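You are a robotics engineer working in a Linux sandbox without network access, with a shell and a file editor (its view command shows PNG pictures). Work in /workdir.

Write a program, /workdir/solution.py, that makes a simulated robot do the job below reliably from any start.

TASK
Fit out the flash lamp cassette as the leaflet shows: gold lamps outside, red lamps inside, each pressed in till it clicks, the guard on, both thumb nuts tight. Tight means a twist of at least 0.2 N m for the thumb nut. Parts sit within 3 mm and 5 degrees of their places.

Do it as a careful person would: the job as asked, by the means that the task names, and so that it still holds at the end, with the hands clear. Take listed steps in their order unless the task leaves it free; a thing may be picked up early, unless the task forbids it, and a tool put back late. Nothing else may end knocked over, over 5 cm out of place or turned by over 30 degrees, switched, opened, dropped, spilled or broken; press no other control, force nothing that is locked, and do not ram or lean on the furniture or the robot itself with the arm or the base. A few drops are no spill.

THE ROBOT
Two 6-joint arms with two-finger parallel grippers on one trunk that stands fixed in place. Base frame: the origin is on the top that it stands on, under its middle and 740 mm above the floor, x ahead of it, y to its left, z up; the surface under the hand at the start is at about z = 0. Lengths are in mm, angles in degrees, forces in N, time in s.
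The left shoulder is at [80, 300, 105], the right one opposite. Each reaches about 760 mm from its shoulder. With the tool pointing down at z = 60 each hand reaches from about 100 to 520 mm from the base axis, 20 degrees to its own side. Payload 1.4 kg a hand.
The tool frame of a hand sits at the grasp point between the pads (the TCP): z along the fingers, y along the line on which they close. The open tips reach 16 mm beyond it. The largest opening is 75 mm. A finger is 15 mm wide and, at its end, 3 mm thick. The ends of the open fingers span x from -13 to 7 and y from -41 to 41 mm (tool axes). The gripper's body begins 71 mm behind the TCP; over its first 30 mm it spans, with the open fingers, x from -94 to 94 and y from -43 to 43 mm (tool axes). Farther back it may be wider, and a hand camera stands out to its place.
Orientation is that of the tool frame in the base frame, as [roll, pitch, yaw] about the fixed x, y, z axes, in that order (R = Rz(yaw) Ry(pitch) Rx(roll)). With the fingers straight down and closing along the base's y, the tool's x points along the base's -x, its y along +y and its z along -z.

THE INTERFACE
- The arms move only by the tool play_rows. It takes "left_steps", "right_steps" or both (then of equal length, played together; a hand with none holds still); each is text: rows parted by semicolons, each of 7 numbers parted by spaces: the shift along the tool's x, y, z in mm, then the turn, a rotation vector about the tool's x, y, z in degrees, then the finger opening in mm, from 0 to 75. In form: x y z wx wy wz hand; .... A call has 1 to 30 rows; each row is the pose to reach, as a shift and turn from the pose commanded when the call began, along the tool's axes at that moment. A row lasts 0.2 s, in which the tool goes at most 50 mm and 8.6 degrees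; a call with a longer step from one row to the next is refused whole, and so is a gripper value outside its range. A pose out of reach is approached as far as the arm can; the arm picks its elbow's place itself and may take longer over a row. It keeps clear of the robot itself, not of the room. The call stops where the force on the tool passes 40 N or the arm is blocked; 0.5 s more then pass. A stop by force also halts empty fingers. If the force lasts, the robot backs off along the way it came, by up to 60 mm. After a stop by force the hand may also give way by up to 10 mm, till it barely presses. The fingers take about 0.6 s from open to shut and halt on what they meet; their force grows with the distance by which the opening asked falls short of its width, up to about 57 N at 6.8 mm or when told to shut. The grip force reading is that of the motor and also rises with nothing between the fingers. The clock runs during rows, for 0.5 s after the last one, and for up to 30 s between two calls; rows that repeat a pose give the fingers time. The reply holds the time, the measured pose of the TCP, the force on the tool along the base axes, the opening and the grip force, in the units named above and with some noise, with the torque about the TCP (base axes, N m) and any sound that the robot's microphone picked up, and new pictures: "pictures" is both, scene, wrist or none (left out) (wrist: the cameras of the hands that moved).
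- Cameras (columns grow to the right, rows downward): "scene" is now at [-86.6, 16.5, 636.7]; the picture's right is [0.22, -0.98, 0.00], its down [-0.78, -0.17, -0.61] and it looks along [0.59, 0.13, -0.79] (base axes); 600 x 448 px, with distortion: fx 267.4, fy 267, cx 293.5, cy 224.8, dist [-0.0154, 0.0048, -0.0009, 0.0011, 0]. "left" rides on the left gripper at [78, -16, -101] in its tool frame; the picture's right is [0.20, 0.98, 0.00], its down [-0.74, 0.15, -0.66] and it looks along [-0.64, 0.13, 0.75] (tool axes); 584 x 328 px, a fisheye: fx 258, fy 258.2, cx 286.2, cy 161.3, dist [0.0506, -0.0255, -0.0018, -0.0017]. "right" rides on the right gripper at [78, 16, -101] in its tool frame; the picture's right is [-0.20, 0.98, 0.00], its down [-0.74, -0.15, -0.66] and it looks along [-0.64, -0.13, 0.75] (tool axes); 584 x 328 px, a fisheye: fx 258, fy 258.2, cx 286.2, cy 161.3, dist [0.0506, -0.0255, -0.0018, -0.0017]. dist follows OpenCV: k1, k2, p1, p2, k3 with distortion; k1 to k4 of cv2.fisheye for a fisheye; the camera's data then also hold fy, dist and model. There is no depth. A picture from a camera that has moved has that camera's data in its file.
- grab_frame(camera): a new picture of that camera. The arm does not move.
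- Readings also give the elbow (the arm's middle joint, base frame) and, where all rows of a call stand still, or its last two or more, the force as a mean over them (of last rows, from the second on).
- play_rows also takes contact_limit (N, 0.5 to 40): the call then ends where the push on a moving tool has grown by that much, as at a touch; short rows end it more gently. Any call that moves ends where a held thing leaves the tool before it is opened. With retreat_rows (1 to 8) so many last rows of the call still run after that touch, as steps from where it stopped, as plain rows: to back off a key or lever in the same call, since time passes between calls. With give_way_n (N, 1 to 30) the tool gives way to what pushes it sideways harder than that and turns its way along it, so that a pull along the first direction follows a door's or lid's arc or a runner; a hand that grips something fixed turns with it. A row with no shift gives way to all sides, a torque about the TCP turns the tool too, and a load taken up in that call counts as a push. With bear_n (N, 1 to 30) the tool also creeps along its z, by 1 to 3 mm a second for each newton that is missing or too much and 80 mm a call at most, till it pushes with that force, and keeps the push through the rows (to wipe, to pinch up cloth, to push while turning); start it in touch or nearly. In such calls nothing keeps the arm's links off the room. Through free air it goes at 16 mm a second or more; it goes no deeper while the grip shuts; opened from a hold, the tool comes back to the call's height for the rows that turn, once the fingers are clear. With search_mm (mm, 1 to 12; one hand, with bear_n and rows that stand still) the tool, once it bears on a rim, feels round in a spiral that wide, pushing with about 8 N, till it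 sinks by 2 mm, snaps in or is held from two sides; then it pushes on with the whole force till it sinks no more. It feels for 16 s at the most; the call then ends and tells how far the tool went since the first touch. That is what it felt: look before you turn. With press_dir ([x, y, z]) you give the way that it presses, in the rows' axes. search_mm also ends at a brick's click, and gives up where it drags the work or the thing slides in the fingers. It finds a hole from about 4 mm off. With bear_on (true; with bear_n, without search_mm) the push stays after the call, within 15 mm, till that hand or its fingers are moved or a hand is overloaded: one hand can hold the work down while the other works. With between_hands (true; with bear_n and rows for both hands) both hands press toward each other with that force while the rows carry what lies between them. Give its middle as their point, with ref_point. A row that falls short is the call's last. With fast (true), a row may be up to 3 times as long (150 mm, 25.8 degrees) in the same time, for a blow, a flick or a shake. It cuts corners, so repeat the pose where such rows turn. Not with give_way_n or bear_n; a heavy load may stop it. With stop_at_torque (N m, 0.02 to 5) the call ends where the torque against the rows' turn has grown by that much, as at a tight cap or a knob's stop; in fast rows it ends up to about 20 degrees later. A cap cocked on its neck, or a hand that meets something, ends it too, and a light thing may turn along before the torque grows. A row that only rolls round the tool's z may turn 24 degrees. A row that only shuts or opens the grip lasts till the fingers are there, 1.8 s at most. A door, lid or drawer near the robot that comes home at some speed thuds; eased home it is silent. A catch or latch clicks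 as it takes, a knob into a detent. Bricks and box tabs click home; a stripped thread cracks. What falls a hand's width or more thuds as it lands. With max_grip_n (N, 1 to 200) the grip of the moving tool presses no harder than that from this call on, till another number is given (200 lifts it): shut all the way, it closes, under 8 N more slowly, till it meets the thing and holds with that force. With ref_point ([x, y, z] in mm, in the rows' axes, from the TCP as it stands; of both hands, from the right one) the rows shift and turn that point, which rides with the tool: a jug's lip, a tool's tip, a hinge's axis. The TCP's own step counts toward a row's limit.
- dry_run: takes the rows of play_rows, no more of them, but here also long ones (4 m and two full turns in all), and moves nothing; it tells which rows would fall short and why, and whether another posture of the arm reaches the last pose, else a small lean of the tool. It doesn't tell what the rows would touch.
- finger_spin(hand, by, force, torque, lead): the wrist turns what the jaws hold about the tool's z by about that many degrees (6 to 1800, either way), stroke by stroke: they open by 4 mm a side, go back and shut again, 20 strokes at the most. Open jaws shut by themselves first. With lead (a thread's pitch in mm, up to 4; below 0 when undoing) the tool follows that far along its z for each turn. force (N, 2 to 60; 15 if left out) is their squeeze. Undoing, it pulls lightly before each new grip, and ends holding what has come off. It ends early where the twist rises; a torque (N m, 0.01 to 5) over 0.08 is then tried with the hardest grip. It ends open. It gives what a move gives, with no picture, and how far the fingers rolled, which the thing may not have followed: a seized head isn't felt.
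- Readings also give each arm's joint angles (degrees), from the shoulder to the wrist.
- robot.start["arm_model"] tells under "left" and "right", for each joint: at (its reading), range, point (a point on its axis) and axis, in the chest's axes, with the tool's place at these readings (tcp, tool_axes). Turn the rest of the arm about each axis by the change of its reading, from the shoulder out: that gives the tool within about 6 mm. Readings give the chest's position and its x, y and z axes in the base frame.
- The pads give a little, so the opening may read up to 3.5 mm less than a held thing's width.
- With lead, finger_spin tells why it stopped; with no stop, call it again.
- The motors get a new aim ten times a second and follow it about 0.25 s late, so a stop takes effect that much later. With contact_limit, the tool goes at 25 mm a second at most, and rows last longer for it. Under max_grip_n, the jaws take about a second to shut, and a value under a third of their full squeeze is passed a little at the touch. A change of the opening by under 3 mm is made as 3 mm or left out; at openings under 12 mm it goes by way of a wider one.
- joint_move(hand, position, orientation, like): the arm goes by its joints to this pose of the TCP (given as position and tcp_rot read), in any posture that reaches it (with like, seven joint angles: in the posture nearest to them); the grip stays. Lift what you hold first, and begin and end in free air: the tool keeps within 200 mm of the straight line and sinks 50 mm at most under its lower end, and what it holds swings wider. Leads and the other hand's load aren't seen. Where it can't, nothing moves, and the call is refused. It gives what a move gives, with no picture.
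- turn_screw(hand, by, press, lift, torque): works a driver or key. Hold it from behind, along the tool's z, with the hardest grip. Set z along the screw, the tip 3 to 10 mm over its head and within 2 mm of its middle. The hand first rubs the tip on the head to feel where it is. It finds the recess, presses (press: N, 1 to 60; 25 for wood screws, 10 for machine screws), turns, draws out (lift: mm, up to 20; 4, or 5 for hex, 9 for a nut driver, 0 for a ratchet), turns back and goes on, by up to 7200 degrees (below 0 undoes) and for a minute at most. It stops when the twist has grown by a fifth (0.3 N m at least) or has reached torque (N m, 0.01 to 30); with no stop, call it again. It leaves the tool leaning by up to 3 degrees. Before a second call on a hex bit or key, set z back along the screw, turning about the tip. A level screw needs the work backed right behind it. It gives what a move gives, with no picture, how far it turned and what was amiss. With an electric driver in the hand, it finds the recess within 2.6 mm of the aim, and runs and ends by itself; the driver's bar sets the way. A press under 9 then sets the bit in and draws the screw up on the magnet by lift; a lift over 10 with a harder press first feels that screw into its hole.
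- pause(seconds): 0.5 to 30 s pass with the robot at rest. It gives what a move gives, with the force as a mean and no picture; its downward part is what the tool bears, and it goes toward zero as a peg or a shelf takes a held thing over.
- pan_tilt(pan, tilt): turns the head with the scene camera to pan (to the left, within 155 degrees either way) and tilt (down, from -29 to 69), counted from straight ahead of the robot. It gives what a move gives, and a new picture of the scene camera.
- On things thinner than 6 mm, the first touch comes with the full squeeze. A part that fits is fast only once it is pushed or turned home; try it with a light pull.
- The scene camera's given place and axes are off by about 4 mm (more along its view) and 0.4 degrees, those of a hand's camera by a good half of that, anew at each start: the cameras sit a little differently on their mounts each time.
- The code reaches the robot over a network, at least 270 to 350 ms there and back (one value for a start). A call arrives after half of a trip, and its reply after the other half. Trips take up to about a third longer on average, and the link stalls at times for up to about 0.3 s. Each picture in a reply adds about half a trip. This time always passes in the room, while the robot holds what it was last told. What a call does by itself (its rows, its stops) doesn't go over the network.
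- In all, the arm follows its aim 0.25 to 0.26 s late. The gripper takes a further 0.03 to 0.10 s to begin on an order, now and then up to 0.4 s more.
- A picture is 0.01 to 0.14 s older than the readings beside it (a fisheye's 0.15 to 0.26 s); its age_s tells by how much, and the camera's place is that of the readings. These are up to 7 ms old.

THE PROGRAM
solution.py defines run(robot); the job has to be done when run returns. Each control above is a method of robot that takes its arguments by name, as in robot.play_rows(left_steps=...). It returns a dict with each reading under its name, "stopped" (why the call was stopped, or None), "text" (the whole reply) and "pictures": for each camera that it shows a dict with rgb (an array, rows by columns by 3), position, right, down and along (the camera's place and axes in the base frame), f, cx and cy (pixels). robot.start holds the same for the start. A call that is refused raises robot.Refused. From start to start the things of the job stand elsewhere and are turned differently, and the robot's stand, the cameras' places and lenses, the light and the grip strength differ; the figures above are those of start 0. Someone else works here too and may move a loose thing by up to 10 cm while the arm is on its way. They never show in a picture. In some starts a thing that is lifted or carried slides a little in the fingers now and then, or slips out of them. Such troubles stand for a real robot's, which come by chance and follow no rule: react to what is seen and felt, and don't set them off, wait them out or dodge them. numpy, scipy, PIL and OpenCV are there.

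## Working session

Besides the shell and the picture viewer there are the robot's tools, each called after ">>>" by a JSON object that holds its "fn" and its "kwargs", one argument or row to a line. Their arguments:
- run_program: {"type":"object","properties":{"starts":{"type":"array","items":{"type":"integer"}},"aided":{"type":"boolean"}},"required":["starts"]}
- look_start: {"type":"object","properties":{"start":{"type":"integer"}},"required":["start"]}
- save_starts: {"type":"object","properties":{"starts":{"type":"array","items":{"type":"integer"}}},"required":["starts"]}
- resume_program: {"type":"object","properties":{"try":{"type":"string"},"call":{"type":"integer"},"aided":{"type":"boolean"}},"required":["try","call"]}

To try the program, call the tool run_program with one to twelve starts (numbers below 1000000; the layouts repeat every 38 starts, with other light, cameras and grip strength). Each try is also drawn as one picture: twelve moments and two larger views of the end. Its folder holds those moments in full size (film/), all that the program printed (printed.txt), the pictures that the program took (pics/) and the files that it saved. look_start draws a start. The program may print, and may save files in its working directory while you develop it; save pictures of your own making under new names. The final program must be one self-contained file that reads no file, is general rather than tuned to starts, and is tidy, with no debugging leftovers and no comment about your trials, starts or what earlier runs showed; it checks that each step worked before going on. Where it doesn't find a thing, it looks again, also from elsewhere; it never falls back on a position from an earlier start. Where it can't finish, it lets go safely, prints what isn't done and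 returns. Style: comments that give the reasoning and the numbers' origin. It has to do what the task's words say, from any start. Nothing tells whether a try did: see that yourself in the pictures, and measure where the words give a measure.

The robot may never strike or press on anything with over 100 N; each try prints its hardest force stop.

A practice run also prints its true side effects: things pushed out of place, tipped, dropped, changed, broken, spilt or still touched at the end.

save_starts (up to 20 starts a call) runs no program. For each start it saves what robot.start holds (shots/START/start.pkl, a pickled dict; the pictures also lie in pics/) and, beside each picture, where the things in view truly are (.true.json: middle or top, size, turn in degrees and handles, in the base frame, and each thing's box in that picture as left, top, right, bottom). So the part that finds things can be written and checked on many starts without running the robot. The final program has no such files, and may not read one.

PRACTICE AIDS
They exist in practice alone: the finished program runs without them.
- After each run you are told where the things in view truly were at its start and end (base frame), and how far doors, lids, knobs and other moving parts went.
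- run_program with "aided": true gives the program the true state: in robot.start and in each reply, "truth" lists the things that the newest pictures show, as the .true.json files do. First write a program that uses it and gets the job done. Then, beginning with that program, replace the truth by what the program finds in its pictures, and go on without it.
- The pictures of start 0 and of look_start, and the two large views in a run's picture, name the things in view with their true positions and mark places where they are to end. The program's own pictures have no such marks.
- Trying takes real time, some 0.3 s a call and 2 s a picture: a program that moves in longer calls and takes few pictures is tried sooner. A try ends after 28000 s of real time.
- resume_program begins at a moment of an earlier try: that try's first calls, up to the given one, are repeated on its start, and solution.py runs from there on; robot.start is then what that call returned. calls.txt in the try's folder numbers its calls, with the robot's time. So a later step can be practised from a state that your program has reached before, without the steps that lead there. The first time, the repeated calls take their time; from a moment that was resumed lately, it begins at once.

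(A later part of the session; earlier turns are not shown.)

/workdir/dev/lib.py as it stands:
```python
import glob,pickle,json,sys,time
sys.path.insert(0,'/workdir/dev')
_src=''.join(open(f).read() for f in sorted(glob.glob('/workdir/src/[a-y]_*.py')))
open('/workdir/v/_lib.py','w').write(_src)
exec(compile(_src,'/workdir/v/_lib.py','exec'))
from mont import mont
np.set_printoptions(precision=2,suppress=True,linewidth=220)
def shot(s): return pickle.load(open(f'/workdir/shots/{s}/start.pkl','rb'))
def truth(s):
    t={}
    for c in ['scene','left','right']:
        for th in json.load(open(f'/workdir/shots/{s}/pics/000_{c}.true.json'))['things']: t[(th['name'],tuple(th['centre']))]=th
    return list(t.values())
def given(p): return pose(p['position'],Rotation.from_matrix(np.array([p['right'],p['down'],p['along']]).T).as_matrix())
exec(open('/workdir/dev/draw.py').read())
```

```bash
cd /workdir; cat src/j_*.py; cat dev/devtools.py dev/ops.py
```

```text
# ---------------------------------------------------------------- planning

# A move of one part: the tool is at source @ grip when it takes it and at target @ grip when it
# lets go. The target is the part's seat if `home`, else a stop on the table. `sweep` is the
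# angle of one stroke on a nut.
Plan = namedtuple("Plan", "cost arm grip source target home sweep")


def finger_tips(opening):
    return grid((-5, 6), (-opening / 2 - 3, opening / 2 + 3), [TIP])


class Planner:
    """Chooses arms, grips and ways. Costs are about 0 for the best and 1 for the barely possible."""

    HOVER = 25          # height of the last look before a grip
    RELAY_COST = 1.5    # for laying a part down on the way and taking it anew

    def __init__(self, bench, arms):
        self.bench, self.arms = bench, arms
        self.barred = []    # (arm, tool pose) that the controller has refused

    def strain(self, arm, tools, points, part=None):
        """How awkward tool poses are for an arm: infinite where it cannot take them."""
        room = arm.room(tools)
        wrist = carry(tools, -arm.linkage.hand[None])[..., 0, :]
        # Nearer than 125 mm to the base's axis, the wrist meets the upper arm.
        room = np.minimum(room, (length((wrist - arm.linkage.foot)[..., :2]) - 115) / 5)
        for other, tool in self.barred:
            if other is arm:
                room[length(carry(tools, arm.body) - carry(tool, arm.body)).max(-1) < 22] = 0
        strain, able = np.full(room.shape, np.inf), room > 2
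        corners = carry(tools[able], points)
        clear = self.bench.clearance(corners).min(-1)
        cost = np.where(clear > 3, ramp(room[able], 12, 2) ** 2 + ramp(clear, 25, 3) ** 2, np.inf)
        if part is not None:
            # Sightings may be false or some mm off, so loose parts never rule a pose out.
            corners = np.concatenate([corners, carry(tools[able], finger_tips(part.opening))], 1)
            cost += 2 * ramp(self.bench.loose_clearance(corners, part).min(-1), 12, -5)
        strain[able] = cost
        return strain

    def near(self, arm, tool):
        """The pose nearest to this one that the arm takes with ease: drawn in or out, leaned and turned."""
        place = tool[:3, 3]
        out = unit((place - arm.linkage.foot) * (1, 1, 0))
        draws, leans, yaws = grid(range(-120, 400, 10), range(-20, 50, 4), (-25, -10, 0, 10, 25)).T
        tools = (pose(np.outer(-draws, out)) @ about(place, np.outer(leans, np.cross(out, Z)))
                 @ about(place, np.outer(yaws, Z)) @ tool)
        cost = np.sqrt(draws ** 2 + 9 * leans ** 2 + 9 * yaws ** 2) + 25 * self.strain(arm, tools, self.carried(arm))
        if np.isinf(cost.min()):
            raise Trouble(f"the {arm.side} arm has no room near a pose that it needs")
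        return tools[cost.argmin()]

    @staticmethod
    def carried(arm):
        load = carry(arm.load.local(), arm.load.corners()) if arm.load else np.zeros((0, 3))
        return np.concatenate([arm.body, finger_tips(arm.width), load])

    def route(self, arm, goal):
        """Postures that lead to a goal posture: straight, or drawn in to pass what is in the way."""
        first, last = (np.r_[angles[0], arm.cruise[1:5], angles[5]] for angles in (arm.angles, goal))
        routes, clearances = [[goal], [last, goal], [first, goal], [first, last, goal]], []
        for postures in routes:
            corners = carry(arm.at(angles=arm.joint_path(postures)), self.carried(arm))
            # Loose parts are 20 mm high at the most.
            clear = np.minimum(self.bench.clearance(corners), corners[..., 2] - 20).min(-1)
            if clear.min() > min(18, clear[0], clear[-1]) - 3:
                return postures
            clearances.append(clear.min())
        return routes[np.argmax(clearances)]

    def holds(self, arm, part, frames, rise):
        """The strain of holding a part at these poses and `rise` above them, by pose, turn and grip."""
        tools = frames[:, None, None] @ part.turns[:, None] @ part.grips
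        return np.maximum(self.strain(arm, tools, arm.body, part), self.strain(arm, raised(tools, rise), arm.body))

    def seatings(self, arm, part):
        """The cost of seating a part and the sweep of its strokes, by turn and grip."""
        strain = self.holds(arm, part, part.seat()[None], part.rim + 20)[0]
        if part.kind != "nut":
            return strain, np.zeros(strain.shape)
        # A nut takes six turns, so long strokes are worth a lot. Its `turns` are 10 degrees apart.
        steps = np.arange(5, 20)
        total = np.cumsum([np.roll(strain, -step, 0) for step in range(20)], 0)[steps]
        costs = (total + 19) / steps[:, None, None] - 1
        return costs.min(0), 10.0 * steps[costs.argmin(0)]

    def plan(self, part, relay=True, rather=None):
        """The best next move for a part that lies on the table. `rather` is an arm that is there already."""
        takes = {arm: self.holds(arm, part, part.at()[None], self.HOVER)[0] + 0.5 * (arm is not rather)
                 for arm in self.arms}
        seatings = {arm: self.seatings(arm, part) for arm in self.arms}
        plans = []
        for arm, (seating, sweeps) in seatings.items():
            costs = takes[arm].min(0) + seating.min(0) + part.grip_costs
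            grip = costs.argmin()
            source, target = takes[arm][:, grip].argmin(), seating[:, grip].argmin()
            plans.append(Plan(costs[grip], arm, part.grips[grip], part.at() @ part.turns[source],
                              part.seat() @ part.turns[target], True, sweeps[target, grip]))
        if relay and min(plan.cost for plan in plans) > self.RELAY_COST + 1:
            plans += self.relays(part, takes, seatings)
        return min(plans, key=lambda plan: plan.cost)

    def allowed_plan(self, part, arm):
        """The best plan with an arm that is over the part. Close to its base, only the controller
        knows which poses it takes, so it is asked."""
        for _ in range(12):
            plan = self.plan(part, rather=arm)
            tool = plan.source @ plan.grip
            if (plan.arm is not arm or np.isinf(plan.cost) or apart(tool, pose(arm.linkage.foot)) > 240
                    or arm.allows(tool) and arm.allows(raised(tool, self.HOVER))):
                return plan
            self.barred.append((arm, tool))
        return plan._replace(cost=np.inf)

    def relays(self, part, takes, seatings):
        """For each arm, the best move to a stop on the table from which one of them can seat the part."""
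        spots = self.bench.free_spots(part)
        spots = spots[::len(spots) // 120 + 1]      # that many are choice enough
        if not len(spots):
            return []
        stops = {arm: self.holds(arm, part, spots, self.HOVER) for arm in self.arms}
        onward = np.min([(stops[arm].min(1) + seatings[arm][0].min(0) + part.grip_costs).min(1)
                         for arm in self.arms], 0)
        plans = []
        for arm in self.arms:
            # Laying a part down takes no exact grip, so the grip counts half.
            costs = takes[arm].min(0) + stops[arm].min(1) + part.grip_costs / 2 + onward[:, None] + self.RELAY_COST
            spot, grip = np.unravel_index(costs.argmin(), costs.shape)
            source, target = takes[arm][:, grip].argmin(), stops[arm][spot, :, grip].argmin()
            plans.append(Plan(costs[spot, grip], arm, part.grips[grip], part.at() @ part.turns[source],
                              spots[spot] @ part.turns[target], False, 0))
        return plans


import pickle, time, os
np.set_printoptions(precision=1, suppress=True, linewidth=220)
_LOG = open('log.txt', 'w', buffering=1); _N = [0]
NAMES = {'red': 'quartz lamp', 'gold': 'quartz lamp', 'guard': 'lamp guard', 'nut': 'thumb nut', 'cassette': 'lamp cassette'}
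def log(*a): print(*a, file=_LOG)
def trace(arm, n, options):
    s = arm.side; T = arm.at(); reply = arm.reply
    opts = {k: v for k, v in options.items() if not k.endswith('_steps') and k != 'press_dir'}
    log('  [%6.1f] %s %2d' % (reply['time'], s[0], n), T[:3, 3], 'F', np.array(reply.get(s + '_mean force', reply[s + '_force'])), 'w %.1f g %.0f tw %.2f' % (arm.width, reply[s + '_grasp_force'], arm.twist()), opts or '', (reply['stopped'] or '')[:90], reply.get('heard') or '', reply['text'].partition('as far as the arm can:')[2].split('\n')[0][:110])
def logplan(part, plan):
    g = np.where((part.grips == plan.grip).all((1, 2)))[0][0]
    log('PLAN', part.kind, plan.arm.side, 'home' if plan.home else 'RELAY', 'cost %.1f' % plan.cost, {k: float(getattr(part, k)[g]) for k in ('_pitch', '_roll', '_back') if hasattr(part, k)}, plan.source[:2, 3], '->', plan.target[:2, 3], plan.sweep)
def true_things(reply, name):
    T = reply.get('truth')
    T = T['things'] if isinstance(T, dict) and 'things' in T else T
    if isinstance(T, dict): T = [t for v in T.values() for t in (v['things'] if isinstance(v, dict) else v)]
    return [t for t in (T or []) if t['name'] == name]
def keep(job, arm, view, things, tag=''):
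    im = cv2.resize((255 * (view.rgb[:, :, ::-1] / 255) ** .75).astype(np.uint8), None, fx=2, fy=2, interpolation=cv2.INTER_CUBIC)
    for t in things:
        if not hasattr(t, 'seen'): continue
        spots, across, colours, distance, found, _, share = t.seen
        for s, d, f in zip(spots, distance, found):
            cv2.circle(im, tuple((((s + .5) * 2 - .5) * 16).round().astype(int)), 14, (0, 255, 0) if f and abs(d) < 1.2 else (0, 0, 255), -1, cv2.LINE_AA, 4)
    text = '%03d %s ' % (_N[0], tag) + ' '.join('%s %.2f/%d' % (t.kind[:4], t.seen[-1], len(t.seen[0])) for t in things if hasattr(t, 'seen'))
    cv2.putText(im, text, (5, im.shape[0] - 10), 0, .8, (0, 255, 255), 2)
    cv2.imwrite('k%03d.jpg' % _N[0], im, [cv2.IMWRITE_JPEG_QUALITY, 80]); _N[0] += 1
    errs = []
    C = true_things(arm.reply, 'lamp cassette') or true_things(job.robot.start, 'lamp cassette')
    for t in things:
        L = true_things(arm.reply, NAMES.get(t.kind))
        if L:
            mid = carry(t.at(), np.array([[0, 0, {'cassette': 27, 'guard': 10, 'nut': 9}.get(t.kind, 0)]]))[0]
            u = min(L, key=lambda u: length(np.array(u['centre']) - mid)); c = np.array(u['centre'])
            if t.kind == 'cassette' or not t.holder: errs.append('%s %s/%d/%d err %s' % (t.kind[:4], c.astype(int), u['yaw'], u['tilt'], mid - c) if len(things) == 1 else '')
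            else:
                ce = job.cassette.at(); ct = job.cassette.alike(flat_pose(*C[0]['centre'][:2], 0, C[0]['yaw'])); a, b = carry(inverse(ce), mid[None])[0], carry(inverse(ct), c[None])[0]
                errs.append('%s in cass %s tilt %d err %s' % (t.kind[:4], b, u['tilt'], a - b))
    log('  pic', text, '|', ' '.join(errs))
    for t in things:
        if hasattr(t, 'seen'): del t.seen
def mark(view, piece, scenery): fit_outlines(piece.estimate, view, [piece], scenery)
_OPS = open('ops.pkl', 'wb'); _DEPTH = [0]; _THINGS = []
def _enc(v):
    if isinstance(v, Thing): return ('thing', v.block.start)
    if isinstance(v, ArmErrors): return ('arm', v.side)
    if isinstance(v, list): return [_enc(u) for u in v]
    if isinstance(v, dict) and 'time' in v: return ('reply', v['time'])
    return None if isinstance(v, (Job, Filter)) else v
def note_op(name, *a, **k): pickle.dump((name, [_enc(v) for v in a], k), _OPS); _OPS.flush()
def _wrap(cls, name):
    f = getattr(cls, name)
    def g(*a, **k):
        if not _DEPTH[0]: note_op(cls.__name__ + '.' + name, *a, **k)
        _DEPTH[0] += 1
        try: return f(*a, **k)
        finally: _DEPTH[0] -= 1
    setattr(cls, name, g)
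for _c, _n in ((Job, '__init__'), (ArmErrors, 'note'), (Filter, 'loosen'), (Thing, 'put'), (Thing, 'doubt'), (Job, 'see'), (Job, 'find')):
    if _n == '__init__':
        _init = Job.__init__
        def _quiet(s, r): _DEPTH[0] += 1; _init(s, r); _DEPTH[0] -= 1
        Job.__init__ = _quiet
    else: _wrap(_c, _n)
class Rec:
    """Records all replies; after resume_program it first replays those of the try named in REPLAY."""
    def __init__(s, robot):
        s.r, s.Refused, s.start, s.old = robot, robot.Refused, robot.start, []
        s.out = open('rec.pkl', 'wb')
        if robot.start['time'] > 0.5:
            f = open(REPLAY, 'rb'); s.start = pickle.load(f)[1]
            while True:
                try: rec = pickle.load(f)
                except EOFError: break
                if rec[1].get('time', 0) > robot.start['time'] + .05: break
                s.old.append(rec)
            log('replaying', len(s.old))
        pickle.dump(('start', s.start), s.out)
    def __getattr__(s, name):
        def call(**k):
            if s.old:
                n, reply = s.old.pop(0)[:2]
                if n != name: log('REPLAY MISMATCH', n, name)
                if not s.old: log('--- live from here')
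            else: reply = getattr(s.r, name)(**k)
            pickle.dump((name, dict(reply), k), s.out); s.out.flush(); return reply
        return call
# vision-only replay of a try's filter operations with the present src. ops(run, hook, last)
import os; os.makedirs('/workdir/v/rp%d'%(os.getpid()%4 if os.environ.get('PAR') else 0),exist_ok=True); os.chdir('/workdir/v/rp%d'%(os.getpid()%4 if os.environ.get('PAR') else 0))
exec(open('/workdir/dev/lib.py').read()); exec(open('/workdir/dev/devtools.py').read())
def loadall(p):
    f=open(p,'rb'); out=[]
    while True:
        try: out.append(pickle.load(f))
        except EOFError: return out
class Stub:
    def __init__(s,start): s.start=start
    def grab_frame(s,camera): return s.grabs.pop(0)
_keep=keep
def ops(run,hook=None,last=9999,draw=True):
    global keep
    d=glob.glob(f'/workdir/runs/{run}*')[0]; R=loadall(d+'/rec.pkl'); rep={r[1]['time']:r[1] for r in R[::-1] if r[0] in('start','play_rows')}
    rob=Stub(R[0][1]); rob.grabs=[r[1] for r in R if r[0]=='grab_frame']; job=Job(rob); _N[0]=0; log('=====',run)
    things={t.block.start:t for t in [job.cassette,*job.parts,*job.arms[0].fingers,*job.arms[1].fingers]}; arms={a.side:a for a in job.arms}
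    def keep(job,arm,view,things,tag=''):
        if hook: hook(job,arm,view,things,_N[0])
        if draw: _keep(job,arm,view,things,tag)
        else: _N[0]+=1
    def dec(v):
        if isinstance(v,list): return [dec(u) for u in v]
        if isinstance(v,tuple) and isinstance(v[0],str): return {'thing':things,'arm':arms,'reply':rep}[v[0]][v[1]]
        return v
    for name,a,k in loadall(d+'/ops.pkl'):
        if _N[0]>last: break
        a=[dec(v) for v in a]
        if name=='restore':
            if getattr(job,'_key',None) is None or not np.array_equal(job._key,a[0][1]): job._key,job._before=a[0][1],(job.estimate.x.copy(),job.estimate.cov.copy())
            job.estimate.x,job.estimate.cov=(p.copy() for p in job._before); continue
        cls,m=name.split('.')
        if cls=='Job': a[0]=job
        if cls=='Filter': a[0]=job.estimate
        if m=='note': a[0].reply=a[1]
        if m=='put' and isinstance(a[-1],ArmErrors): a[1]=inverse(a[-1].at())@a[0].at(); a[2]=a[0].play
        if m=='put' and len(a)==3 and a[0].kind=='cassette' and job.bench.leaflet is None: job.bench.leaflet=pose()
        getattr(a[0],m)(*a[1:],**k)
    return job
def overlay(view,things,x=None,sc=3):
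    im=cv2.resize((255*(view.rgb[:,:,::-1]/255)**.75).astype(np.uint8),None,fx=sc,fy=sc,interpolation=cv2.INTER_CUBIC)
    for t in things:
        xx=t.estimate.x if x is None else x; fr=inverse(view.camera(xx))@t.at(xx); eye=inverse(fr)[:3,3]
        for s in view.pixels(carry(fr,t.shape.outline(eye,2/258)[0])): cv2.circle(im,tuple((((s+.5)*sc-.5)*16).round().astype(int)),12,(0,255,0),-1,cv2.LINE_AA,4)
    return im
```

```bash
cd /workdir; cat src/k_*.py
```

```text
# ---------------------------------------------------------------- the job

SEEN_FROM_AFAR = np.array([8, 8, 0.3, 0.1, 0.1, 3])     # the scene camera's errors; the table fixes the rest
MOVED = np.array([60, 60, 0, 0, 0, 25])                 # someone may move a thing by up to 10 cm


class Job:
    CARRY = 85      # height of a carried part: just over the cassette, so that it cannot fall far
    SINK = 4        # a command this far beyond a touch pushes with 1 to 2 N (the arm gives 2.5 mm per N)

    def __init__(self, robot):
        self.robot, self.estimate = robot, Filter()
        self.arms = [Arm(robot, side, self.estimate) for side in ("left", "right")]
        self.bench = Bench(self.estimate, [arm.linkage.foot for arm in self.arms])
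        self.planner, self.cassette = Planner(self.bench, self.arms), self.bench.cassette
        self.parts = [SORTS[kind](self.estimate, kind, self.cassette, place) for kind, place in STEPS]

    # ---- moving

    def travel(self, arm, tool, **options):
        arm.swing(self.planner.route(arm, arm.angles_for(tool)), **options)

    def cruise(self, arm, outward=55, roll=0, **options):
        """Draw an arm in and turn it outward: out of the other's way and the scene camera's view."""
        goal = arm.cruise + arm.linkage.senses * [outward * np.sign(arm.linkage.foot[1]), 0, 0, 0, 0, roll]
        if options or np.abs(goal - arm.angles).max() > 5:
            arm.swing(self.planner.route(arm, goal), **options)

    def make_way(self, worker=None):
        for arm in self.arms:
            if arm is not worker:
                self.cruise(arm)

    def rise(self, arm, **options):
        """Go straight up out of touch, then on to where the arm can travel."""
        arm.slide(raised(arm.at(), Planner.HOVER))
        lowest = carry(arm.at(), self.planner.carried(arm))[:, 2].min()
        arm.slide(self.planner.near(arm, raised(arm.at(), max(self.CARRY - 10 - lowest, 0))), 1.0, **options)

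    # ---- looking

    def scenery(self):
        return [self.cassette] + [part for part in self.parts if part.holder]

    def see(self, arm, things, least=0.5):
        """Fit things near their estimated poses in the hand's picture, and give those of which
        the `least` share of the outline fitted. Only they are learned from."""
        view, good = arm.picture(), things
        while good:
            fit = fit_outlines(self.estimate, view, good, things + self.scenery())
            if min(fit.shares.values()) >= least:
                self.estimate.x, self.estimate.cov = fit.x, fit.cov
                break
            good = [thing for thing in good if fit.shares[thing] >= least]
        keep(self, arm, view, things, 'see')  # DEV
        return good

    def find(self, arm, piece, guesses=0, least=0.6):
        """Search the hand's picture for a piece within 12 cm of its last place, and fit it.
        While the arm's errors are unknown, search under several guesses of them."""
        view, last, hints = arm.picture(), piece.at(), []
        for x in self.estimate.guesses(guesses):
            camera = view.camera(x)
            for score, frame in search(view, camera, piece.kind, piece.level, last[:2, 3] - 120, last[:2, 3] + 120, 2):
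                if score > piece.least_score and (piece is self.cassette or not self.bench.on_cassette(frame)):
                    hints.append((score, inverse(camera) @ piece.alike(frame)))
        hints.sort(key=lambda hint: -hint[0])
        fits = [fit_outlines(self.estimate, view, [piece], self.scenery(), hint) for _, hint in hints[:8]]
        log('find', piece.kind, ' '.join('%.2f:%.2f' % (h[0], f.shares[piece]) for h, f in zip(hints, fits)))  # DEV
        fits = [fit for fit in fits if fit.shares[piece] >= least]
        if fits:
            # Of like parts, the one nearest to the last place is meant.
            best = max(fits, key=lambda fit: fit.shares[piece] - apart(piece.at(fit.x), last) / 400)
            self.estimate.x, self.estimate.cov = best.x, best.cov
            mark(view, piece, self.scenery())  # DEV
        keep(self, arm, view, [piece], 'find')  # DEV
        return bool(fits)

    def take_stock(self, picture):
        """Note from a picture of the scene camera what is where."""
        axes = np.array([picture["right"], picture["down"], picture["along"]]).T
        camera = pose(picture["position"], Rotation.from_matrix(axes).as_matrix())
        view = View(picture, lambda state: camera, None)
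        self.bench.chart(view, camera)
        score, frame = search(view, camera, "cassette", 0, (120, -400), (600, 450))[0]
        log('stock: cassette %.2f' % score, frame[:2, 3], 'leaflet %.2f' % self.bench.leaflet_score, self.bench.leaflet[:2, 3])  # DEV
        if self.cassette.frame is None:
            self.cassette.put(frame, SEEN_FROM_AFAR)
        elif score > 0.7 and length(gap(self.cassette.at(), self.cassette.alike(frame)) / SEEN_FROM_AFAR.clip(3)) > 3:
            self.cassette.put(self.cassette.alike(frame), SEEN_FROM_AFAR)
        kinds = [part.kind for part in self.parts if not part.done]
        self.bench.loose = [sighting for kind in set(kinds)
                            for sighting in self.bench.sight(view, camera, kind, kinds.count(kind) + 1)]
        log('  ', ' '.join('%s %.2f %d,%d' % (kind, score, *frame[:2, 3]) for kind, score, frame in sorted(self.bench.loose, key=lambda s: s.kind)))  # DEV

    def looks(self, kind):
        """Sightings of a kind of part, from one look after another, ever more thorough."""
        pan, tilt = self.robot.start["head pan, tilt"]
        for aside, outward in ((0, 55), (35, 105), (-35, 105)):
            for arm in self.arms:
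                self.cruise(arm, outward if aside * arm.linkage.foot[1] > 0 else 55)
            self.take_stock(self.robot.pan_tilt(pan=pan + aside, tilt=tilt)["pictures"]["scene"])
            yield [sighting for sighting in self.bench.loose if sighting.kind == kind]
        # Only a hand's camera can see behind the arms' columns.
        for arm, outward, roll in itertools.product(self.arms, (60, -20), (-100, 100, 0)):
            self.make_way(arm)
            self.cruise(arm, outward, roll, opening=75, look=True)
            view = arm.picture()
            camera = view.camera(self.estimate.x)
            keep(self, arm, view, [], 'sweep')  # DEV
            yield self.bench.sight(view, camera, kind, 2, camera[:2, 3] - 330, camera[:2, 3] + 330)

    def calibrate(self, arm):
        """Learn an arm's errors from three unlike views of the cassette that bear each other out."""
        self.make_way(arm)
        before, fitted = (self.estimate.x.copy(), self.estimate.cov.copy()), 0
        for aside, pitch, height, back in 2 * ((0, 15, 200, 90), (-50, 10, 150, 60), (50, 10, 130, 60),
                                               (20, 20, 230, 130), (-20, 10, 170, 80)):
            middle = self.cassette.at()[:3, 3]
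            bearing = heading(middle - arm.linkage.foot)
            tool = hand_pose(middle + turn(Z * bearing) @ (-back, 0, height), bearing + aside, pitch)
            self.travel(arm, self.planner.near(arm, tool), settle=True, look=True)
            # A true fit of the bare cassette takes in over 0.8 of its outline, a false one up to 0.7.
            if fitted and self.see(arm, [self.cassette], least=0.75):
                fitted += 1
            else:
                self.estimate.x, self.estimate.cov = (part.copy() for part in before)
                note_op('restore', before)  # DEV
                fitted = int(self.find(arm, self.cassette, guesses=15, least=0.75))
            if fitted == 3:
                return
        raise Trouble(f"the {arm.side} hand's camera does not make out the cassette")

    def prepare(self):
        self.take_stock(self.robot.start["pictures"]["scene"])
        for arm in self.arms:
            self.see(arm, arm.fingers)      # tells how the camera sits on its mount
        for arm in self.arms:
            self.calibrate(arm)
            log('offsets', self.estimate.x[arm.offsets], 'stand', self.estimate.x[arm.stand], 'mount', self.estimate.x[arm.mount])  # DEV

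    # ---- picking up and laying down

    def fetch(self, part):
        """Find a part of this one's kind and pick it up. Gives the plan for it."""
        def effort(sighting):
            part.put(sighting.frame, SEEN_FROM_AFAR)
            return min(self.planner.plan(part, relay=False).cost, 4) - 4 * sighting.score

        tried = []
        for sightings in self.looks(part.kind):
            for sighting in sorted(sightings, key=effort):
                if all(apart(sighting.frame, frame) > 20 for frame in tried):
                    tried.append(sighting.frame)
                    part.put(sighting.frame, SEEN_FROM_AFAR)
                    if plan := self.pick(part):
                        return plan
        raise Trouble(f"no {part.name} was found within reach")

    def pick(self, part):
        """Look at a sighted part from close by and grip it. Gives None if it is not to be had."""
        plan = self.planner.plan(part)
        for _ in range(5):
            if np.isinf(plan.cost):
                break
            arm = plan.arm
            self.make_way(arm)
            lookout = raised(plan.source @ plan.grip, 90) @ pose(40 * X)
            self.travel(arm, self.planner.near(arm, lookout), opening=75, look=True)
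            part.doubt(MOVED)
            if not self.find(arm, part):
                break
            plan = self.planner.allowed_plan(part, arm)
            logplan(part, plan)  # DEV
            if plan.arm is arm and np.isfinite(plan.cost):
                if self.grip(part, plan):
                    return plan
                self.rise(arm)
        return None

    def grip(self, part, plan):
        """Close in on a part that has just been found, and tell whether it is in the jaws."""
        arm = plan.arm
        part.put(plan.source, SEEN_FROM_AFAR.clip(0, 3))
        if plan.home:
            part.place = inverse(self.cassette.at()) @ plan.target
        self.travel(arm, raised(plan.source @ plan.grip, Planner.HOVER), opening=part.opening, settle=True, look=True)
        if not self.see(arm, [part]):
            return False
        arm.slide(raised(part.at() @ plan.grip, -self.SINK), settle=True, free=False)
        arm.stay(opening=0, look=True)
        if abs(arm.width - part.width) > 2.5:
            arm.stay(opening=part.opening)
            return False
        # One camera tells depth poorly, so measure the part in the jaws while it still lies on the table.
        held = arm.at() @ inverse(plan.grip)
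        part.put(flat_pose(*held[:2, 3], part.level, heading(held[:3, 0])), part.shove)
        self.see(arm, [part])
        part.put(inverse(arm.at()) @ part.at(), part.play, arm)
        arm.load = part
        return True

    def let_go(self, arm, part):
        arm.load = None
        arm.stay(opening=part.opening)
        self.rise(arm)

    def lay_down(self, part, arm, tool):
        """Lay a held part on the table, with the tool at this pose."""
        self.travel(arm, self.planner.near(arm, raised(tool, self.CARRY - part.level)))
        self.travel(arm, raised(tool, Planner.HOVER))
        arm.slide(raised(tool, -self.SINK), free=False)
        part.put(tool @ part.local(), SEEN_FROM_AFAR)
        self.let_go(arm, part)

    # ---- fitting

    def watch(self, arm, part):
        """Measure a held part against the cassette. Either may have shifted since the last look."""
        marks = [self.cassette] + [other for other in self.parts if other.done and other.kind == "guard"]
        part.doubt(part.play / 3)
        self.cassette.doubt([0.2, 0.2, 0, 0, 0, 0.05])
        good = self.see(arm, marks + [part])
        if part not in good:
            part.doubt(part.play * 5)
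            if not self.see(arm, [part]):
                raise Trouble(f"the {part.name} is not where it should be in the jaws")
        if not set(marks) & set(good):
            self.cassette.doubt(MOVED)
            if not self.find(arm, self.cassette):
                raise Trouble("the cassette is not where it was")

    def hold_over(self, part, arm, height, **options):
        """Move a held part to this height over its seat, and give how far its pins then are from the seat."""
        arm.slide(raised(part.seat(), height) @ inverse(part.local()), settle=True, look=True, **options)
        self.watch(arm, part)
        log('over', height, part.off_seat().ravel(), 'in hand', gap(inverse(self.dev_grip), part.local()))  # DEV
        return part.off_seat()

    def lead_in(self, part, arm):
        """Steer a held part over its seat and let it down into the clips or onto the studs."""
        over = raised(part.seat(), self.CARRY - part.place[2, 3]) @ inverse(part.local())
        self.travel(arm, self.planner.near(arm, over), look=True)
        self.watch(arm, part)
        for _ in range(4):
            self.hold_over(part, arm, part.rim + 12)
            for _ in range(4):
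                if length(self.hold_over(part, arm, part.rim + 4)[:, :2]).max() < 0.8:
                    break
            part.doubt(part.play * (0, 0, 0, 0, 3, 0))      # a touch may tilt it in the jaws
            heights = self.hold_over(part, arm, -self.SINK / 2, speed=0.25, free=False)[:, 2]
            if heights.max() < part.rim / 2:
                return
        raise Trouble(f"the {part.name} stays up on the rim of its place")

    def click_in(self, lamp, arm):
        """Press harder and harder until the clips are heard to take the lamp."""
        touch, force = arm.command, 0
        for harder in range(9, 37, 3):
            if arm.clicks:
                break
            if arm.push(touch, force, harder, may_stop=True)["stopped"]:
                force = 0       # a stop unwinds the arm
                break
            force = harder
        arm.push(touch, force, 0)       # or the hand would dive as the fingers open
        log('clicked', arm.clicks, 'at', force)  # DEV
        if not arm.clicks:
            raise Trouble(f"the {lamp.name} has not clicked in")

    def screw_down(self, nut, arm, plan):
        """Turn a nut clockwise, stroke by stroke, until it is tight."""
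        def tool(angle):
            return about(nut.seat()[:3, 3], -Z * angle) @ nut.seat() @ grip

        def arc(start, end):
            return [arm.aim(tool(angle)) for angle in np.linspace(start, end, int(abs(end - start) / 20) + 2)[1:]]

        grip = raised(inverse(nut.local()), -self.SINK)     # a light push starts the thread
        frictions, probes = [], 0
        for _ in range(int(3600 / plan.sweep)):     # the thread has a little over six turns
            angle = 0
            while angle < plan.sweep - 5:
                if probes:
                    angle += 5
                    arm.play([arm.command] + [arm.aim(tool(angle))] * 3, opening=0, free=False)
                    twist = arm.twist() - np.median(frictions or 0.1)
                    log('probe', angle, 'twist %.2f' % twist)  # DEV
                    if twist > 0.3:
                        return
                    probes = 5 if twist > 0.1 else probes - 1
                elif arm.arrive([arm.command] + arc(angle, plan.sweep), opening=0, free=False,
                                fast=True, stop_at_torque=0.15, may_stop=True)["stopped"]:
                    angle, probes = (heading(tool(0)[:3, 1]) - heading(arm.at()[:3, 1]) + 20) % 360 - 20, 5
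                else:
                    angle = plan.sweep
                    frictions.append(arm.twist())
                    log('friction %.2f' % frictions[-1])  # DEV
                if abs(arm.width - nut.width) > 2.5:
                    raise Trouble("the thumb nut is not between the fingers")
            arm.load = None
            nut.put(nut.place, [0.3, 0.3, 2, 0, 0, 0], self.cassette)
            grip = raised(plan.grip, -1.5)      # the tips stay 4.5 mm over the guard
            arm.arrive([arm.command] + arc(angle, 0), opening=nut.opening, fast=True, settle=True, look=True)
            self.see(arm, [thing for thing in self.scenery() if thing.kind in ("cassette", "guard")] + [nut])
        raise Trouble("the thumb nut turns without getting tight")

    def seat(self, part, plan):
        arm = plan.arm
        self.dev_grip = plan.grip  # DEV
        arm.clicks = 0
        self.lead_in(part, arm)
        if part.kind == "nut":
            self.screw_down(part, arm, plan)
            part.place = raised(part.place, BAR_TOP + STRIP_TOP - part.place[2, 3])
        elif part.kind == "guard":
            self.cassette.extent = (*self.cassette.extent[:2], BAR_TOP + STRIP_TOP + NUT_TOP)
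        else:
            self.click_in(part, arm)
        part.put(part.place, [0.7, 0.7, 0.2, 0.1, 0.1, 0.3], self.cassette)
        part.done = True
        self.let_go(arm, part)

    def fit(self, part):
        """Fit one part, by way of the table if no single grip will do. After a mishap, begin anew."""
        for _ in range(6):
            plan = None
            try:
                plan = self.fetch(part)
                self.rise(plan.arm)
                if plan.home:
                    return self.seat(part, plan)
                self.lay_down(part, plan.arm, plan.target @ plan.grip)
            except Trouble as trouble:
                print(f"Trying again: {trouble}.")
                log('TROUBLE', trouble)  # DEV
                self.back_out(part, plan)
        raise Trouble(f"the {part.name} could not be fitted")

    def back_out(self, part, plan):
        """Get the hand clear, and lay a part that it still holds back where it lay."""
        if plan is None:
            raise Trouble("fetch")
        arm = plan.arm
        if arm.load:
            self.rise(arm)
            self.lay_down(part, arm, plan.source @ plan.grip)
        else:
            part.put(plan.source, SEEN_FROM_AFAR)
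            self.let_go(arm, part)


def run(robot):
    robot = Rec(robot)  # DEV
    job = Job(robot)
    try:
        job.prepare()
        for part in job.parts:
            job.fit(part)
            log('DONE', part.name)  # DEV
        print("The cassette is fitted out.")
    except (Trouble, robot.Refused) as trouble:
        print(f"Stopped: {trouble}. Not fitted: {', '.join(part.name for part in job.parts if not part.done)}.")
        log('STOPPED', trouble)  # DEV
    job.make_way()
```

```bash
cd /workdir; ls runs; cat dev/fake2.py
```

```text
003_start0
004_start14
004_start30
004_start48
004_start6
005_start2
006_start2
007_start2
008_start2
009_start2
010_start2
011_start2
012_start2
013_start2
014_start2
015_start2
016_start2
017_start0
017_start2
018_start2
018_start40
019_start0
019_start2
020_start0
020_start1
020_start3
020_start4
020_start5
020_start6
# kinematic stand-in with stubbed vision: checks logic, reach and clearances on all layouts
import os; os.chdir('/workdir/v')
exec(open('/workdir/dev/lib.py').read()); exec(open('/workdir/dev/devtools.py').read())
R=Rotation
class Fake:
    class Refused(Exception): pass
    def __init__(s,n):
        s.start=shot(n); s.st=dict(s.start); s.st['stopped']=None; s.st['text']='every row is in reach'; s.n=0; s.turned=0; s.pics=0; s.worst=(99,); s.room=(99,)
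    def play_rows(s,pictures='none',**k):
        s.st['stopped']=None; s.st['heard']='snap' if k.get('left_steps',k.get('right_steps')).count(';')==2 else None; s.pics+=pictures!='none'
        for side in ('left','right'):
            if side+'_steps' in k:
                rows=np.array([[float(v) for v in r.split()] for r in k[side+'_steps'].split(';')]); assert len(rows)<=30 and np.isfinite(rows).all()
                P=nudge(np.r_[np.zeros((1,6)),rows[:,:6]]); d=gap(P[:-1],P[1:]); m=3 if k.get('fast') else 1
                assert length(d[:,:3]).max()<=50*m and length(d[:,3:]).max()<=8.6*m,(d,k)
                T=pose(s.st[side+'_position'],R.from_euler('xyz',s.st[side+'_tcp_rot'],degrees=True).as_matrix())@P
                arm=s.job.arms[side=='right']; room=arm.linkage.room(arm.linkage.solve(T[1:])).min(); s.room=min(s.room,(round(room),s.st['time']))
                cl=s.job.bench.clearance(carry(T,arm.body)).min(); s.worst=min(s.worst,(round(cl),round(s.st['time'])))
                if 'stop_at_torque' in k:
                    s.turned+=length(d[:,3:]).sum()
                    if s.turned>2200: s.st['stopped']='torque'; T=T[:3]
                T=T[-1]; s.st[side+'_position']=list(T[:3,3]); s.st[side+'_tcp_rot']=list(R.from_matrix(T[:3,:3]).as_euler('xyz',degrees=True))
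                s.st[side+'_gripper_width']=rows[-1,6] or s.part.width
                s.st[side+'_torque']=[0,0,.5 if s.turned>2200 else .05]
                s.st['time']+=len(rows)*.2+.9
        s.n+=1; return dict(s.st)
    def __getattr__(s,n): return lambda **k: dict(s.st)
EXTRA={10:[(110,430)],21:[(110,430)],28:[(110,430)]}
for n in map(int,sys.argv[1:]) if sys.argv[1:] else range(38):
    f=Fake(n); job=f.job=Job(f); B=job.bench; T=truth(n); t0=time.time(); W=[]
    p=f.start['pictures']['scene']; C=given(p); B.chart(View(p,lambda x:C,None),C); k=0
    pts=np.dstack([B.LOW+B.CELL*np.moveaxis(np.indices(B.bare.shape),0,-1),np.full(B.bare.shape,10)]); B.bare[:]=(pts[...,0]>110)&(pts[...,0]<600)
    for t in T:
        if t['name']=='lamp cassette': B.cassette.put(flat_pose(*t['centre'][:2],0,t['yaw']),np.zeros(6))
        if t['name']=='leaflet': B.leaflet=flat_pose(*t['centre'][:2],0,t['yaw']+180)@pose([0,96,0])
        kind={'quartz lamp':'lamp','lamp guard':'guard','thumb nut':'nut'}.get(t['name'])
        if kind=='lamp': kind=['red','gold'][k%2]; k+=1
        if kind: W.append(Sighting(kind,1,flat_pose(*t['centre'][:2],SORTS[kind].level,t['yaw'])))
    for e in EXTRA.get(n,[]): W.append(Sighting('nut',1,flat_pose(*e,0,0)))
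    def stock(p): B.loose=list(W)
    job.take_stock=stock; job.see=lambda arm,things,**k:things; job.find=lambda *a,**k:True
    g,l=job.grip,job.lay_down
    def grip(part,plan):
        W.remove(min(W,key=lambda w:apart(w.frame,plan.source))) if 0 else W.pop(int(np.argmin([apart(w.frame,plan.source) for w in W]))); return g(part,plan)
    def lay(part,arm,tool): l(part,arm,tool); W.append(Sighting(part.kind,1,part.at()))
    job.grip,job.lay_down=grip,lay
    try:
        job.prepare()
        for part in job.parts: f.part=part; f.turned=0; job.fit(part)
        job.make_way(); res='ok'
    except Trouble as e: res=str(e)
    print(n,res,'calls',f.n,'time %.0f'%f.st['time'],'pics',f.pics,'clear',f.worst,'room',f.room,'cpu %.0f'%(time.time()-t0),flush=True)
```

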